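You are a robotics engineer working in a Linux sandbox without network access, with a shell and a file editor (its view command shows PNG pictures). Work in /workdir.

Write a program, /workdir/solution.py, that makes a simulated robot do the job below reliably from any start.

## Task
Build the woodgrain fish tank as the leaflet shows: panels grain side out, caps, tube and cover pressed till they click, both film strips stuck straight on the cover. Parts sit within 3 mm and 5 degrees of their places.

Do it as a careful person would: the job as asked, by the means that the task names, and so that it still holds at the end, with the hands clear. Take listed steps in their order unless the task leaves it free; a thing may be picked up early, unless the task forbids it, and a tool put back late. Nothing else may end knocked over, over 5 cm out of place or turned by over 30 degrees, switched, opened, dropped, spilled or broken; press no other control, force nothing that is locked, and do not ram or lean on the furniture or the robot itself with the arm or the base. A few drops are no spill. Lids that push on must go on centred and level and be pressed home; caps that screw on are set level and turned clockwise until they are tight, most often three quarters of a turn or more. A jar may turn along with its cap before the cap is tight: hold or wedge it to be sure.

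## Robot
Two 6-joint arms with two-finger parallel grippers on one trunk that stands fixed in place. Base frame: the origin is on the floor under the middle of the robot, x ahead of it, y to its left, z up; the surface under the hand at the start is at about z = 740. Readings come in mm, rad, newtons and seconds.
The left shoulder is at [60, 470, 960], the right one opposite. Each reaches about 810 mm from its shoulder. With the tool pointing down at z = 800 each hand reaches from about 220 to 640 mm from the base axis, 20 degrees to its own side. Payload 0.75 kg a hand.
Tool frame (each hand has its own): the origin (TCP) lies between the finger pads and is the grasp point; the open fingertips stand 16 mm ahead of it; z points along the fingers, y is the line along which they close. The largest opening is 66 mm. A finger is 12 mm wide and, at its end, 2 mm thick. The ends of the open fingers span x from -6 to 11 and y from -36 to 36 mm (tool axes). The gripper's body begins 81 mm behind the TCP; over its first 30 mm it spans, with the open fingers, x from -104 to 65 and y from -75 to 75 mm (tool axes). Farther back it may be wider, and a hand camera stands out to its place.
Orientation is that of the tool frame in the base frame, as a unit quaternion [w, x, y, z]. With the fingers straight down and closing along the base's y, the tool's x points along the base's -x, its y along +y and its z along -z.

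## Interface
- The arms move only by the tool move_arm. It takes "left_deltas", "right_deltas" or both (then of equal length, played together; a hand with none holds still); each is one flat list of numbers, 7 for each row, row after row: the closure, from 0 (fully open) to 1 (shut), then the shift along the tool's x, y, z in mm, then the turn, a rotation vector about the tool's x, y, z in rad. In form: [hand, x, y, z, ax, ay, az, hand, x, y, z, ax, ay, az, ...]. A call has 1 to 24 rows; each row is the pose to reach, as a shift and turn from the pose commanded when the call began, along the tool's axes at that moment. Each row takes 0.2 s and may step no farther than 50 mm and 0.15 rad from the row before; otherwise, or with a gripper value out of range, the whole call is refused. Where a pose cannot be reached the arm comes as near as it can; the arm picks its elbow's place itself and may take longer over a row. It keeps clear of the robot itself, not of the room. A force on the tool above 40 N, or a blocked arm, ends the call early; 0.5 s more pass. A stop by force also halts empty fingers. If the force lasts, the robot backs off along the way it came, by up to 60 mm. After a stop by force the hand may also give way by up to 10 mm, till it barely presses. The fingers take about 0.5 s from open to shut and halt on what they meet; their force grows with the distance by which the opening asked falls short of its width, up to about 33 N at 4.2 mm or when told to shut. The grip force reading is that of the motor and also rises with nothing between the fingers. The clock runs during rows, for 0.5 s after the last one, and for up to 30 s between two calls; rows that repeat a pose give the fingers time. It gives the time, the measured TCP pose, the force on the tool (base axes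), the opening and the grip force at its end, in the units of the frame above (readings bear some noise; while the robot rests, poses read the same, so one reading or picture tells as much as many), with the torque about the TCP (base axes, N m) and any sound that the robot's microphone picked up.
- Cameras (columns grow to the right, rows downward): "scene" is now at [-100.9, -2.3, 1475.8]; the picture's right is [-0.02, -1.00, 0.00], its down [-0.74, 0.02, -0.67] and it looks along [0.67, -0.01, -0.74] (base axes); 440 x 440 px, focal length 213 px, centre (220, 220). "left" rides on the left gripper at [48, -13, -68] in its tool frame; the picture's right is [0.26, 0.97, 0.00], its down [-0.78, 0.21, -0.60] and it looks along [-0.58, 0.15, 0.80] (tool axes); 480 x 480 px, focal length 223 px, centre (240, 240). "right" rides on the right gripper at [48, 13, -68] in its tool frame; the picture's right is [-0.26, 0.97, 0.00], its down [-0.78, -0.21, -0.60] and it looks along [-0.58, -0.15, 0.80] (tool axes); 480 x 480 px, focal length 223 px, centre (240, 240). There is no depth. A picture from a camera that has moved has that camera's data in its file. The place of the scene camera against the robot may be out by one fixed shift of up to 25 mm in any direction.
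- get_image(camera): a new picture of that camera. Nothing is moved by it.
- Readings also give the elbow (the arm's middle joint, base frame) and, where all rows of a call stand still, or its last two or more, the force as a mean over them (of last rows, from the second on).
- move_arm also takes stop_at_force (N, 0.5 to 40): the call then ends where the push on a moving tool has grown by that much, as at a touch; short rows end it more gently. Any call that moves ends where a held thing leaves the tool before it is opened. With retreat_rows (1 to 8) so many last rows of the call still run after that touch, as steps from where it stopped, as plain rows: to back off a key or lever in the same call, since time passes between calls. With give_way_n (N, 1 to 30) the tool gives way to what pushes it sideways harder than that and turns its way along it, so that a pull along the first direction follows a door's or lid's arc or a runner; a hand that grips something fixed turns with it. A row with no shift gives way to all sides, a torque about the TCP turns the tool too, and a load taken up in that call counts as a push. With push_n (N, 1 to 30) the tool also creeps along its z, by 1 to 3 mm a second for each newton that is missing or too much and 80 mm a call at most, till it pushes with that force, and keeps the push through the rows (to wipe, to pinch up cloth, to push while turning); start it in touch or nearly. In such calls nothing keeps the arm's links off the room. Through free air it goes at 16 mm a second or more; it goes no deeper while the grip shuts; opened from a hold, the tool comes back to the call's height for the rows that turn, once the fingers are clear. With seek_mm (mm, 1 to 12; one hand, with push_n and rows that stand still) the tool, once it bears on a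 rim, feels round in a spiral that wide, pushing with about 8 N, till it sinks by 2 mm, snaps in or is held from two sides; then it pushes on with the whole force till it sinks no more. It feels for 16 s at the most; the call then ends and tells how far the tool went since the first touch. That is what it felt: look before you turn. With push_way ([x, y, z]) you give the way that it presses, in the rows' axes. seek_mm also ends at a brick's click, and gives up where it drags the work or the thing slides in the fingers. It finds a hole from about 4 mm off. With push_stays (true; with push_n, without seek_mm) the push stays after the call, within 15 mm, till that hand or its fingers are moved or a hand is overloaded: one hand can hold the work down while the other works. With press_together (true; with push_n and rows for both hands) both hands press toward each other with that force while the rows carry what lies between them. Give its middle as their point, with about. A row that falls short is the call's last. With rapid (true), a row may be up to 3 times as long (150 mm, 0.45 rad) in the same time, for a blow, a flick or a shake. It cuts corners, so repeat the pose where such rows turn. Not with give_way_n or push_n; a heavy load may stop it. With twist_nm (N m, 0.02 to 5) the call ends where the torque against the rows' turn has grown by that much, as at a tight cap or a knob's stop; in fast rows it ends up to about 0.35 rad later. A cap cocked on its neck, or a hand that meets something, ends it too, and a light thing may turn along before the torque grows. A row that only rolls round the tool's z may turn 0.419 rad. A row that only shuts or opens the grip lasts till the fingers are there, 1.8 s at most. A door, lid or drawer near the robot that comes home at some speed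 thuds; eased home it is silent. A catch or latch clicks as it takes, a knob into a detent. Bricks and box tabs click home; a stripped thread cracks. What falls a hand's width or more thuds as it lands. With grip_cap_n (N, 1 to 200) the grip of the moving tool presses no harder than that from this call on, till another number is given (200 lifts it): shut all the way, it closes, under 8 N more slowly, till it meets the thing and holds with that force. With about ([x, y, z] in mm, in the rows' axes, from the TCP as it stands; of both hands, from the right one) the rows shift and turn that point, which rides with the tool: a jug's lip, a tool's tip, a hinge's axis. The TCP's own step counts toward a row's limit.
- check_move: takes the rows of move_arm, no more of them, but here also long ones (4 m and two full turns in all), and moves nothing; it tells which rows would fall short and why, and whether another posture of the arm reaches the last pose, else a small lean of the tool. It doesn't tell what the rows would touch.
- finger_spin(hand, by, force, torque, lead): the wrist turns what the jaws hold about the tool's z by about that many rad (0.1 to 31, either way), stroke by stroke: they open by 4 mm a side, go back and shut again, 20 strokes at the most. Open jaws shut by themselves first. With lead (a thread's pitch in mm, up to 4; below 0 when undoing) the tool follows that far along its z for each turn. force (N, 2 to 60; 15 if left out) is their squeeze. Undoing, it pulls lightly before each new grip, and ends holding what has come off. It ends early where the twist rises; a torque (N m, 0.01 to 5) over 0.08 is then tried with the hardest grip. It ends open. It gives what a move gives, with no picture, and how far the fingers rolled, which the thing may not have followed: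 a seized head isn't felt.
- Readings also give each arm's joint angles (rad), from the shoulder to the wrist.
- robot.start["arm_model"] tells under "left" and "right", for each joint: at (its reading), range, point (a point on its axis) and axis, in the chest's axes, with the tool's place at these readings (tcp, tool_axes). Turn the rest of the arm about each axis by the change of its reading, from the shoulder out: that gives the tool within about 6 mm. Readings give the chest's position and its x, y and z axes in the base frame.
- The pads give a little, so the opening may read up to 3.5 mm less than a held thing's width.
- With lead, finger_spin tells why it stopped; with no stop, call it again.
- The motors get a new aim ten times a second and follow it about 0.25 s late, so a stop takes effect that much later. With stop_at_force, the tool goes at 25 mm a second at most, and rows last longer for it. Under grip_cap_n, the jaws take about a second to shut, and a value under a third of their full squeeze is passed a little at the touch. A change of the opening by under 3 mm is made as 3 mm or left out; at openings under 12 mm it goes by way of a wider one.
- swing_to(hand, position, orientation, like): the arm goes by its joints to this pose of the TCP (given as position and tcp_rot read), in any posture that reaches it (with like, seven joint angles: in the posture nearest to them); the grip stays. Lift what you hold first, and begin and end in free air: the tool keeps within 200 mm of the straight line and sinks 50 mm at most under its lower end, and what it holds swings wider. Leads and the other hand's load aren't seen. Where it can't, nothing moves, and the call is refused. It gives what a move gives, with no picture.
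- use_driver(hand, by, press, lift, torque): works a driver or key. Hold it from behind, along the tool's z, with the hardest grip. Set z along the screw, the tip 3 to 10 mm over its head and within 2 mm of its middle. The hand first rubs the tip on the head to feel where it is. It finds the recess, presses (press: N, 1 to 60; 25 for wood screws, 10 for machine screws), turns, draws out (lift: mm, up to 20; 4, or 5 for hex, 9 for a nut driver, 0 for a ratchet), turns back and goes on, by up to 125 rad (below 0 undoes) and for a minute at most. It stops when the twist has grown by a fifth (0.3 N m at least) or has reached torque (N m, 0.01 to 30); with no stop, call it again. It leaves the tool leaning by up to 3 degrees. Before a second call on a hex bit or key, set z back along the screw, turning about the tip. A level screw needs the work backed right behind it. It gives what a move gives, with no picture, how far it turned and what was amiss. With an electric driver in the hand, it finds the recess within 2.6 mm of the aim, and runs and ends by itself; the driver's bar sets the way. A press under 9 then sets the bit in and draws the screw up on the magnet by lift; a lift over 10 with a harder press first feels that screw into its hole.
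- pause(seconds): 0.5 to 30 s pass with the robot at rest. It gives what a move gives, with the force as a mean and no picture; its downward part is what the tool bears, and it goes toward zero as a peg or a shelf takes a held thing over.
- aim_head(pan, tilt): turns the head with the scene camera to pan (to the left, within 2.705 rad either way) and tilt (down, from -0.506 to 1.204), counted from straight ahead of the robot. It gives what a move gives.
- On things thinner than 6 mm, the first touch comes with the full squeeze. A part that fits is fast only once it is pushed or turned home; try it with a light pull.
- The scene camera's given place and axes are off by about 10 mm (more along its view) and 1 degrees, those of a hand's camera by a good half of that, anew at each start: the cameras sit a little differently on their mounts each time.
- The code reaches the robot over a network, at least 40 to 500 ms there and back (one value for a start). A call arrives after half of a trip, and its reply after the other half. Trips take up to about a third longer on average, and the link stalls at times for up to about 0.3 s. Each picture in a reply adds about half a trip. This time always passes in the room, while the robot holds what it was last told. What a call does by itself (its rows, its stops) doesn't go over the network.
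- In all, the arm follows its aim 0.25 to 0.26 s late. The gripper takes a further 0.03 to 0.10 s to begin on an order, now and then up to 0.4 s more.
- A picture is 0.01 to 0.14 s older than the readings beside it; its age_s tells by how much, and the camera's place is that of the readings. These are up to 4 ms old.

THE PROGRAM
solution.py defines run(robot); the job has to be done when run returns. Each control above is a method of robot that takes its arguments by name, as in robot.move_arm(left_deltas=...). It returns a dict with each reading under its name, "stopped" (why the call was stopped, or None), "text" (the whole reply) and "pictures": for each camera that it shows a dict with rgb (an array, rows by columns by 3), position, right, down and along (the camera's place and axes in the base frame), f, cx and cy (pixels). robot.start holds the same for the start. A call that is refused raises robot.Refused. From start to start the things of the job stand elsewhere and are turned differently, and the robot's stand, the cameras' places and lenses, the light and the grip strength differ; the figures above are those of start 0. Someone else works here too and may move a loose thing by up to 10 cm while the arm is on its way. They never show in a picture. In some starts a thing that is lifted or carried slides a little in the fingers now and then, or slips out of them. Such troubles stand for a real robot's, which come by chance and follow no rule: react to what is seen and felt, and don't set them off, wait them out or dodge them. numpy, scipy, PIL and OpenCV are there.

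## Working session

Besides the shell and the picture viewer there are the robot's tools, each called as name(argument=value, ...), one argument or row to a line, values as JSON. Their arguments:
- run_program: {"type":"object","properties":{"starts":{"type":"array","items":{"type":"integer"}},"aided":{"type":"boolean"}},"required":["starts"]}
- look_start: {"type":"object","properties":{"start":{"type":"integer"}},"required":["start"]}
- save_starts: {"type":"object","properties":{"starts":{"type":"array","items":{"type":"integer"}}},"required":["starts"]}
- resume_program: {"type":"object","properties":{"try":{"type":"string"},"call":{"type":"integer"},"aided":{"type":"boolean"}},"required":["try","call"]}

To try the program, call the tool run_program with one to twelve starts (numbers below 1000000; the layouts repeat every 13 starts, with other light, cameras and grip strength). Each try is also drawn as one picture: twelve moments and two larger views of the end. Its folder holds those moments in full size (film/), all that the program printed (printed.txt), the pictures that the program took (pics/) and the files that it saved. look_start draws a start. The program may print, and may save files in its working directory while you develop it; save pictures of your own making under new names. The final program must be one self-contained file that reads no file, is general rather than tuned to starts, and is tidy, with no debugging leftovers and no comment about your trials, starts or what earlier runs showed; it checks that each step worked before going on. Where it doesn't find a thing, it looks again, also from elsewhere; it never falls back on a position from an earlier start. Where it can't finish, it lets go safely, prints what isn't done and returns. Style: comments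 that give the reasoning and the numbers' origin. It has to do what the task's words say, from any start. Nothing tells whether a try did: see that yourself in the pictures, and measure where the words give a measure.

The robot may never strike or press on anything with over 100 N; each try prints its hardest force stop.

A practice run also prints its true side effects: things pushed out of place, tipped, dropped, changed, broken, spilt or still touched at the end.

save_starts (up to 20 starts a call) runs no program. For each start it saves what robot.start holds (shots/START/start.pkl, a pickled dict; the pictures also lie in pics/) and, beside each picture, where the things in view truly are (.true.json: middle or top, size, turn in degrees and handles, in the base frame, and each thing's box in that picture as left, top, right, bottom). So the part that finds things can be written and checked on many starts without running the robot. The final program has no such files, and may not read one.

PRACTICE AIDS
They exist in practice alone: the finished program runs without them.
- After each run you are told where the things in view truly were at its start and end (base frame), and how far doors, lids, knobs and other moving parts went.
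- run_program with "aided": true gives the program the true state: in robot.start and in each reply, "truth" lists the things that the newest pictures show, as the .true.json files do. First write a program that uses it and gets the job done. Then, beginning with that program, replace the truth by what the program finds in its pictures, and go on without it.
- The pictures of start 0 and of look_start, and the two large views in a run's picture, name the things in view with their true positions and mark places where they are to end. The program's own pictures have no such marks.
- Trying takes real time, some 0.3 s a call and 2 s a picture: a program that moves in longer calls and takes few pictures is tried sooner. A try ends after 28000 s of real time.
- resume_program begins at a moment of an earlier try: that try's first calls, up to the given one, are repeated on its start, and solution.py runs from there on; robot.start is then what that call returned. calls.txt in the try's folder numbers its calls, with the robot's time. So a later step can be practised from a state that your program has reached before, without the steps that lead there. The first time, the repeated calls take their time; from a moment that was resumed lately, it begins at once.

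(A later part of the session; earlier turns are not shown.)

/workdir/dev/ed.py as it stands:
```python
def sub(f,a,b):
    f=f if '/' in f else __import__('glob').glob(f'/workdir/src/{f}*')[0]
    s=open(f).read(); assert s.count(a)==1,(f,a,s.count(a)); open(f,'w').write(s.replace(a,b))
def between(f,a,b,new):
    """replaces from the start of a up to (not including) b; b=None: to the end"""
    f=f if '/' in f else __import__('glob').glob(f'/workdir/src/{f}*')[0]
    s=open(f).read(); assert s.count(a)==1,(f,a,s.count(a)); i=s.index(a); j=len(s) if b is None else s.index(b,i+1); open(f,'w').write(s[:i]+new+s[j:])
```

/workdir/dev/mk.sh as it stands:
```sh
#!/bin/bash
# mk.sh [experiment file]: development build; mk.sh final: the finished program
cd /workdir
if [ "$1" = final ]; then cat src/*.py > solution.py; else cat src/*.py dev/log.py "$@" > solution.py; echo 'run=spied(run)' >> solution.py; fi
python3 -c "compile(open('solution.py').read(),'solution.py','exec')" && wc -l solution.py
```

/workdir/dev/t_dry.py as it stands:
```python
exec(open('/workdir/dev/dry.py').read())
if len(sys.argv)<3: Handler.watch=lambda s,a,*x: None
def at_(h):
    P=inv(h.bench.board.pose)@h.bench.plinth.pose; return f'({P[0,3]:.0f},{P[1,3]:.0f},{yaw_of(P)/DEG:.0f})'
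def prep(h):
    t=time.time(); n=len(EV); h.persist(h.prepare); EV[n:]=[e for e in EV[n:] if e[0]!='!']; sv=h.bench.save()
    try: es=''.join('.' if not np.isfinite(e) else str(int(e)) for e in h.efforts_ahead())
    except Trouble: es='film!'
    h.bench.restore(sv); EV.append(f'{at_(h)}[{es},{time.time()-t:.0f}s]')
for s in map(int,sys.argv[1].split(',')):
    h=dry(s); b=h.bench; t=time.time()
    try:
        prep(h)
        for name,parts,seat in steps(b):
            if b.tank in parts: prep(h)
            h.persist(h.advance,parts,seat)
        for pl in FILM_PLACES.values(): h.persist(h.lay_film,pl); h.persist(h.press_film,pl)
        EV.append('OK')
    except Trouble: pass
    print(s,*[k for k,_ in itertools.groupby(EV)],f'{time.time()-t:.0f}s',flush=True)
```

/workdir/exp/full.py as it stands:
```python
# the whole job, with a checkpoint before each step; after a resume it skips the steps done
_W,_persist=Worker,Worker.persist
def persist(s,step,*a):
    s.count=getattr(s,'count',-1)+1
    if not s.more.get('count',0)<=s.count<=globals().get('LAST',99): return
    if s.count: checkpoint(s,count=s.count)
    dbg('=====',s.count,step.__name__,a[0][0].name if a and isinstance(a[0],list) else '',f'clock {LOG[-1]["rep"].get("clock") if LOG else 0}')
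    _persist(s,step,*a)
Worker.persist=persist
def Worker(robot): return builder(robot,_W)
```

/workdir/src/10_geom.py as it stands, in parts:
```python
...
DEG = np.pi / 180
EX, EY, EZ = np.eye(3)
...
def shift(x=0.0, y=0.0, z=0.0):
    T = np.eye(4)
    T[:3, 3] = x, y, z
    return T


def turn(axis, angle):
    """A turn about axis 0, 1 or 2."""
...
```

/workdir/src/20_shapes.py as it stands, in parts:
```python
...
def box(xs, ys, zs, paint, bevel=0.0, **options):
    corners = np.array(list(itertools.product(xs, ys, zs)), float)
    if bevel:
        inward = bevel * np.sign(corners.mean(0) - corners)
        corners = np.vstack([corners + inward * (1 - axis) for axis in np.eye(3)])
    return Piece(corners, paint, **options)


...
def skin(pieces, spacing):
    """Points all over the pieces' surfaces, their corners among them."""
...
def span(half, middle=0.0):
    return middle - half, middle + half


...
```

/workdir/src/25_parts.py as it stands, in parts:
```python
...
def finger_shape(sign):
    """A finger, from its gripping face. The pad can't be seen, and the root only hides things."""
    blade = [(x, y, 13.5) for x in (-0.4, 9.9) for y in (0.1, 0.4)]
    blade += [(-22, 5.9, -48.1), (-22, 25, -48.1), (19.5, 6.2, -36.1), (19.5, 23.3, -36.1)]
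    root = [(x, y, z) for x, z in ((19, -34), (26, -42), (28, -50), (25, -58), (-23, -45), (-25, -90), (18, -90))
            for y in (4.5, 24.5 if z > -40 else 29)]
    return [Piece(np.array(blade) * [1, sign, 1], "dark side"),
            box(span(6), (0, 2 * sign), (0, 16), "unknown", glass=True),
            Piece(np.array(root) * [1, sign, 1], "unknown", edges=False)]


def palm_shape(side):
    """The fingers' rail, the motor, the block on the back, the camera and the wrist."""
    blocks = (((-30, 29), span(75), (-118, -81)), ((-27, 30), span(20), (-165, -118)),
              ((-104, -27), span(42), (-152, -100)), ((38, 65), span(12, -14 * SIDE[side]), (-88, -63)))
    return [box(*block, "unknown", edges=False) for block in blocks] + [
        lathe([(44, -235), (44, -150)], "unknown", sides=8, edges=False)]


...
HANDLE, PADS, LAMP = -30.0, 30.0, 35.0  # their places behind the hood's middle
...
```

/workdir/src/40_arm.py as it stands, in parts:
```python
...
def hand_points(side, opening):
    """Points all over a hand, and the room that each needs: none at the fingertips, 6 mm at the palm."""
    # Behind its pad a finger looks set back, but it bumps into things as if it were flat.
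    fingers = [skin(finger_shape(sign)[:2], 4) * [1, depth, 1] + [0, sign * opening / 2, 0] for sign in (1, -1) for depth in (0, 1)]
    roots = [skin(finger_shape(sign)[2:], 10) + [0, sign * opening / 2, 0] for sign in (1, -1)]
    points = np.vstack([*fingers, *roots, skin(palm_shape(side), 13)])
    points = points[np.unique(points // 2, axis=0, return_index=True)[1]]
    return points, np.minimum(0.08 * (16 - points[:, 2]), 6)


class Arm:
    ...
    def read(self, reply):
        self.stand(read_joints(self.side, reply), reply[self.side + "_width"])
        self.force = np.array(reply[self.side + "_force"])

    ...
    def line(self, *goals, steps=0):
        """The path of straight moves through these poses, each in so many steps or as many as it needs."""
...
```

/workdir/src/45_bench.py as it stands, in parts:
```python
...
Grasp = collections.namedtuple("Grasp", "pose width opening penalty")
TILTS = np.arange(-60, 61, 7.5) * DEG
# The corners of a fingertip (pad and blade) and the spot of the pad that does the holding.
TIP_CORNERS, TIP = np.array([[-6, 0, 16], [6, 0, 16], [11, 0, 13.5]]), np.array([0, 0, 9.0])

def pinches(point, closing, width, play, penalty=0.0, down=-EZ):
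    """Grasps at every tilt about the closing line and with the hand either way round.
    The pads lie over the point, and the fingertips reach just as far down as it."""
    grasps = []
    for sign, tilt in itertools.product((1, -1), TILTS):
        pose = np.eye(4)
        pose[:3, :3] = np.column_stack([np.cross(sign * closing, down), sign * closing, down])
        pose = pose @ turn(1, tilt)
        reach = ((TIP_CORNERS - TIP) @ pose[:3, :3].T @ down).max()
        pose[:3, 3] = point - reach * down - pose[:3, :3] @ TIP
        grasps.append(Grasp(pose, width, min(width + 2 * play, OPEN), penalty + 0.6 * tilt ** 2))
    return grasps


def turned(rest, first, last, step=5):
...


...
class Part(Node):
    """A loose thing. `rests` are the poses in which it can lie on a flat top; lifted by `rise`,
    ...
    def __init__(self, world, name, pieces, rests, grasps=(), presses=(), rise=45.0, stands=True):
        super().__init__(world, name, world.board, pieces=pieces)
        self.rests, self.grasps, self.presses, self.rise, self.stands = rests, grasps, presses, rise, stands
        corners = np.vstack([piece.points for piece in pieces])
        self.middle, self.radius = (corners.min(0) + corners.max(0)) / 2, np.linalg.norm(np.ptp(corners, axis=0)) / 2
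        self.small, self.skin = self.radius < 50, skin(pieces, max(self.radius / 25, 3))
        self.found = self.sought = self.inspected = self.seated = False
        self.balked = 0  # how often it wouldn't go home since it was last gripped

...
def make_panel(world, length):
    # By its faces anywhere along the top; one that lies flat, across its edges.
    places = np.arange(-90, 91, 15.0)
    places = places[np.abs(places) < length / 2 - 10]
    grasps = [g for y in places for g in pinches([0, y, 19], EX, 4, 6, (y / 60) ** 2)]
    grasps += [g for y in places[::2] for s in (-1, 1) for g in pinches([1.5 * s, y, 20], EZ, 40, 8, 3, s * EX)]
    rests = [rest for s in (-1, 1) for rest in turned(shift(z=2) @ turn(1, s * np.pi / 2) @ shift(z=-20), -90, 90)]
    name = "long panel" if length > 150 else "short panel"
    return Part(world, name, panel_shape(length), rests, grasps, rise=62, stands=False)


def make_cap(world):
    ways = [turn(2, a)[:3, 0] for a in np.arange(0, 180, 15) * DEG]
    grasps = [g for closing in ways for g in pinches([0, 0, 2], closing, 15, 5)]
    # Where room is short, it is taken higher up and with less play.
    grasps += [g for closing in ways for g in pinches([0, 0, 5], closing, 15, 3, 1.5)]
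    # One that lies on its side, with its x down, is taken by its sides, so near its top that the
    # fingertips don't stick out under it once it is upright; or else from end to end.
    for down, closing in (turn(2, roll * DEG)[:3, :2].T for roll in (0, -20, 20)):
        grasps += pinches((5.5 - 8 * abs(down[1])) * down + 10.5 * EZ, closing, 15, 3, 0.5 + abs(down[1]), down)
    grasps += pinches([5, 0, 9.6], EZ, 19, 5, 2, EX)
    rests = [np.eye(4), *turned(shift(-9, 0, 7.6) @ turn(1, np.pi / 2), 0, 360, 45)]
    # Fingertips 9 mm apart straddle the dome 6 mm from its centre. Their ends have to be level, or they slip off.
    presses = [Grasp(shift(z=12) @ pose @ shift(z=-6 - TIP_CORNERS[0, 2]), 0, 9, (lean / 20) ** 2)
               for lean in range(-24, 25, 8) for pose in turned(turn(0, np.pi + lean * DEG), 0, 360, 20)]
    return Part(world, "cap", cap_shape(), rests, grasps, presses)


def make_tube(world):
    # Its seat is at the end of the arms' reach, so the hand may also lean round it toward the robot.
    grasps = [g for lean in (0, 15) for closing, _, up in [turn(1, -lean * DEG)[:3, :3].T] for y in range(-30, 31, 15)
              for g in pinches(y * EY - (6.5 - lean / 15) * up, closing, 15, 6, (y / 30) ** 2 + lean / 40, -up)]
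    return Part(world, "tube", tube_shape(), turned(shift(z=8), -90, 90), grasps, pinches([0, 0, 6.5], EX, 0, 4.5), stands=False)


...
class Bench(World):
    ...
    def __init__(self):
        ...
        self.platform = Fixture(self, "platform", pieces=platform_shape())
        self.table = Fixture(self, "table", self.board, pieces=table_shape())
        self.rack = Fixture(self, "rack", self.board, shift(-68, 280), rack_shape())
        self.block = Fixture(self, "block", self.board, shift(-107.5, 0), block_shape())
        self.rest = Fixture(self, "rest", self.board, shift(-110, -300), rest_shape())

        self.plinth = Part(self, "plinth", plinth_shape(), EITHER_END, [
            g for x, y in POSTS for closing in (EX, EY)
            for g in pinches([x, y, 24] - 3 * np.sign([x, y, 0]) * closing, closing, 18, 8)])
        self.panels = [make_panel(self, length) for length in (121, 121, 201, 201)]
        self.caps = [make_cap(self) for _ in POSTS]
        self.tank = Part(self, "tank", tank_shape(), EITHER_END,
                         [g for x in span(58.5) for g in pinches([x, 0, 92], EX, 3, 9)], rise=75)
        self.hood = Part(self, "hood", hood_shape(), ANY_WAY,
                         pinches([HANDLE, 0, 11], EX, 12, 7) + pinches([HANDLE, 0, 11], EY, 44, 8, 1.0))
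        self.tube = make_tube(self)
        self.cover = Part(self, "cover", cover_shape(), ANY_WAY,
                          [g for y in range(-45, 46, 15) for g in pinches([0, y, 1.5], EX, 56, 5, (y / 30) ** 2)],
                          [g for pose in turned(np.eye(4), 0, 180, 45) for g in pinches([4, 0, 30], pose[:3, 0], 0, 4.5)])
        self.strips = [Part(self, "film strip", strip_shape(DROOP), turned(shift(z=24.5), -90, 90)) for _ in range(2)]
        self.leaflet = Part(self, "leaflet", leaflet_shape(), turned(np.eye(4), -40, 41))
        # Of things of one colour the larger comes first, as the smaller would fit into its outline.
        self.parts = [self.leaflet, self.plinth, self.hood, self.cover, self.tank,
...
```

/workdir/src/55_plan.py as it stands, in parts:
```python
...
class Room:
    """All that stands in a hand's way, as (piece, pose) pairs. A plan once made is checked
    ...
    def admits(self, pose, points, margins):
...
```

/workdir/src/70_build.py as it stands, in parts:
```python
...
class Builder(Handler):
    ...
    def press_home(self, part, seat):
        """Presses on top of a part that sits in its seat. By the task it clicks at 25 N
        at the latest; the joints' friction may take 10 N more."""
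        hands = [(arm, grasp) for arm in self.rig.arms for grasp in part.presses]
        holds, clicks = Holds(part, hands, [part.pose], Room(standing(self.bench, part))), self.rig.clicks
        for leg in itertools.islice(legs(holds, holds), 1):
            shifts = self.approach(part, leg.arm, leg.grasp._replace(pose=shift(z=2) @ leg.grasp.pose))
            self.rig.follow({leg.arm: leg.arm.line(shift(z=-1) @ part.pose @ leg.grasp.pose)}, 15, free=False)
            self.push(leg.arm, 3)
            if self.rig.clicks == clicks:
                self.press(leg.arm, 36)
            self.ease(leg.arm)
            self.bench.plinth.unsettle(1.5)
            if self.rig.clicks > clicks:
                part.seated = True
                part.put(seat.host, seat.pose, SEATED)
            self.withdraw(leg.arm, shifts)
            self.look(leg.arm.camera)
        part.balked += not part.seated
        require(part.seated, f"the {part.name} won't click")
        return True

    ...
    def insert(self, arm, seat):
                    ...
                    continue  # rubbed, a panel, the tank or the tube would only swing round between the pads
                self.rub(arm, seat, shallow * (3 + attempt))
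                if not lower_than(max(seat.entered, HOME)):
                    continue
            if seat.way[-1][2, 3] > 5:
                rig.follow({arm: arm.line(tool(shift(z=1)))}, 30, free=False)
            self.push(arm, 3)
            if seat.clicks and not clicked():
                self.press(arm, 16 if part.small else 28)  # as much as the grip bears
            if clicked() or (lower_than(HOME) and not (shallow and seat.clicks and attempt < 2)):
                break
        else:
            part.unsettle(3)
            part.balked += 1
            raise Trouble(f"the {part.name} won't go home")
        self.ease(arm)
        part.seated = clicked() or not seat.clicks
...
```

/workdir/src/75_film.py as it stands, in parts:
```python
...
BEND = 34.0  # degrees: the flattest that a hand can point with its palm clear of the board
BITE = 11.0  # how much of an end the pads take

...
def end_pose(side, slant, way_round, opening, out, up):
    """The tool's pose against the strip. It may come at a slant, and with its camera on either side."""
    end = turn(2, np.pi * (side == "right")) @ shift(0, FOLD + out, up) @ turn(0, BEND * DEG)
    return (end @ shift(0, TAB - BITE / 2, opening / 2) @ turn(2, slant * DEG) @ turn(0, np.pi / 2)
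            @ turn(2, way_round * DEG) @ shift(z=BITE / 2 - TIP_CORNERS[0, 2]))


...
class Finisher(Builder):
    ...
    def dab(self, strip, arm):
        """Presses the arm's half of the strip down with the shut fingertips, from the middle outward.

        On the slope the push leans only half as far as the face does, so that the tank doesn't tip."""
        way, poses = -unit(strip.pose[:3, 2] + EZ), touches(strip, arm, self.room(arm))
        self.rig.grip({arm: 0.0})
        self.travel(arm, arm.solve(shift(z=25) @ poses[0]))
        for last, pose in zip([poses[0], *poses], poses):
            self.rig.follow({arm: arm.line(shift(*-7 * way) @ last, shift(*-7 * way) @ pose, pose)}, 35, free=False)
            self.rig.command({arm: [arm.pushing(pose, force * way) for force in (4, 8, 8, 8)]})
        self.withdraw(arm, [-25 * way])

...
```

```bash
cd /workdir && cat > /tmp/e.py <<'EOF'
exec(open('/workdir/dev/ed.py').read())
sub('25','''    """A finger, from its gripping face. The pad can't be seen, and the root only hides things."""''',
'''    """A finger, from its gripping face: the blade as it looks, its end at its full 2 mm, and the root."""''')
sub('25','box(span(6), (0, 2 * sign), (0, 16), "unknown", glass=True)','box((-0.4, 9.9), (0, 2 * sign), (0, 13.5), "unknown", glass=True)')
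sub('40','0.08 * (16 - points[:, 2])','0.08 * (14 - points[:, 2])')
between('45','# The corners of a fingertip','def pinches','''# The corners of a fingertip, and the middle of the pad behind it.
TIP_CORNERS, TIP = np.array([[-0.4, 0, 13.5], [9.9, 0, 13.5]]), np.array([4.6, 0, 8])
PALMS = skin(palm_shape("left") + palm_shape("right"), 8)


''')
sub('45','''        self.rests, self.grasps, self.presses, self.rise, self.stands = rests, grasps, presses, rise, stands
''','''        self.rests, self.presses, self.rise, self.stands = rests, presses, rise, stands
        # A hand that leans far over would touch the part with its palm or its camera.
        body = Room([(piece, np.eye(4)) for piece in pieces])
        self.grasps = [grasp for grasp in grasps if body.admits(grasp.pose, PALMS, 5)]
''')
sub('45','pinches([0, y, 19], EX','pinches([0, y, 21], EX')
sub('45','pinches([0, 0, 2], closing','pinches([0, 0, 3.5], closing')
sub('45','pinches([0, 0, 5], closing','pinches([0, 0, 6.5], closing')
between('45','    # Fingertips 9 mm apart','    return Part(world, "cap"','''    # Fingertips 6 mm apart straddle the dome's top; wider apart, they would cock the cap. Their ends have to be level.
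    presses = [Grasp(shift(z=12) @ pose @ shift(*-6.6 * EZ - TIP_CORNERS.mean(0)), 0, 6, (lean / 20) ** 2)
               for lean in range(-24, 25, 8) for pose in turned(turn(0, np.pi + lean * DEG), 0, 360, 20)]
''')
sub('45','(6.5 - lean / 15) * up','(5.5 - lean / 15) * up')
sub('45','pinches([x, y, 24] -','pinches([x, y, 26] -')
sub('45','pinches([x, 0, 92]','pinches([x, 0, 94]')
sub('45','pinches([HANDLE, 0, 11], EX, 12, 7) + pinches([HANDLE, 0, 11]','pinches([HANDLE, 0, 12], EX, 12, 7) + pinches([HANDLE, 0, 12]')
sub('70','pose=shift(z=2) @ leg.grasp.pose','pose=shift(z=4) @ leg.grasp.pose')
sub('70','leg.arm.line(shift(z=-1) @ part.pose @ leg.grasp.pose)','leg.arm.line(part.pose @ leg.grasp.pose)')
sub('70','16 if part.small else 28','24 if part.small else 28')
sub('75','BITE = 11.0','BITE = 9.0')
sub('75','shift(z=BITE / 2 - TIP_CORNERS[0, 2]))','shift(*BITE / 2 * EZ - TIP_CORNERS.mean(0)))')
sub('75','(4, 8, 8, 8)','(3, 6, 6, 6)')
EOF
python3 /tmp/e.py && (python3 dev/t_dry.py 0,1,2,3,4,5 > /tmp/d1.txt 2>&1 &  python3 dev/t_dry.py 6,7,8,9,10,11,12 > /tmp/d2.txt 2>&1; wait); cat /tmp/d1.txt /tmp/d2.txt | grep -v Warn
```

```text
0 slide (31,-14,-0)[00000000000000,3s] panL >ho panL capL Pl16 capR Pr8 capR Pl0 capR Pr0 (31,-14,-0)[000000,2s] tanL hooR tubR Pr45 covR Pr30 film OK 17s
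1 slide (22,-13,0)[10000000011100,46s] panL >ho panL capL Pl16 capR Pr24 capR Pl0 capR Pr0 (22,-13,0)[011100,2s] tanL hooR tubR Pl52 covR Pl37 film OK 60s
2 slide (30,-13,0)[00000000000000,5s] panL >ho panL capL Pl8 capR Pr16 capL Pl0 capR Pr0 (30,-13,0)[000000,2s] tanL hooR tubR Pl37 covR Pl30 film OK 20s
3 slide (14,-13,-0)[20000000000001,26s] panL >ho panL >ho panL capL Pl16 capR Pr16 capR Pl0 capR Pr0 slide (34,-12,0)[000000,3s] tanL hooR tubR Pr53 covR Pr38 film OK 50s
4 slide (30,-12,-0)[00000000001100,22s] panL capL Pl8 capR Pr24 capR Pl0 capR Pr8 (30,-12,-0)[001100,2s] tanL hooR tubL Pl30 covR Pl22 film OK 31s
5 slide (32,-14,0)[00000000001100,26s] panL capL Pl8 capR Pr24 capR Pl0 capR >set capR Pr8 (32,-14,0)[001100,2s] tanL hooR tubL Pl30 covR Pl23 film OK 97s
6 slide (14,-25,-0)[10000000030002,50s] panL >ho panL >ho panL capL Pl24 capR Pr16 capR Pl0 capR Pr0 slide (34,-11,0)[030000,9s] tanL hooR >set hooR tubR Pr53 covR Pr37 film OK 78s
7 slide (30,-13,-0)[00000000000000,3s] panL >ho panL capL Pl8 capR Pr16 capR Pl0 capR Pr0 (30,-13,-0)[000000,2s] tanL hooR tubR Pl37 covR Pl30 film OK 17s
8 slide (22,-24,4)[10000000001200,56s] panL >ho panL capL Pl16 capR Pr24 capR Pl0 capR Pr0 (22,-24,4)[001200,3s] tanL hooR tubR Pl52 covR Pl38 film OK 72s
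9 slide (31,-14,-0)[00000000000000,5s] panL >ho panL capL Pl8 capR Pr16 capR Pl0 capR Pr0 (31,-14,-0)[000000,2s] tanL hooR tubR Pl38 covR Pl30 film OK 20s
10 slide (30,-13,0)[00000000000000,5s] panL >ho panL capL Pl8 capR Pr16 capR Pl0 capR Pr0 (30,-13,0)[000000,2s] tanL hooR tubR Pl37 covR Pl30 film OK 20s
11 slide (30,-13,0)[00000000030000,40s] panL >ho panL capL Pl8 capR Pr16 capR Pl0 capR Pr0 (30,-13,0)[030000,2s] tanL hooR >set hooR tubR Pl37 covR Pl30 film OK 58s
12 slide (15,-37,-0)[10000000000002,63s] panL >ho panL >ho panL capL Pl24 capR Pr16 capR Pl0 capR Pr0 slide (33,-10,-0)[000000,5s] tanL hooR tubR Pr52 covR Pr38 film OK 89s
```

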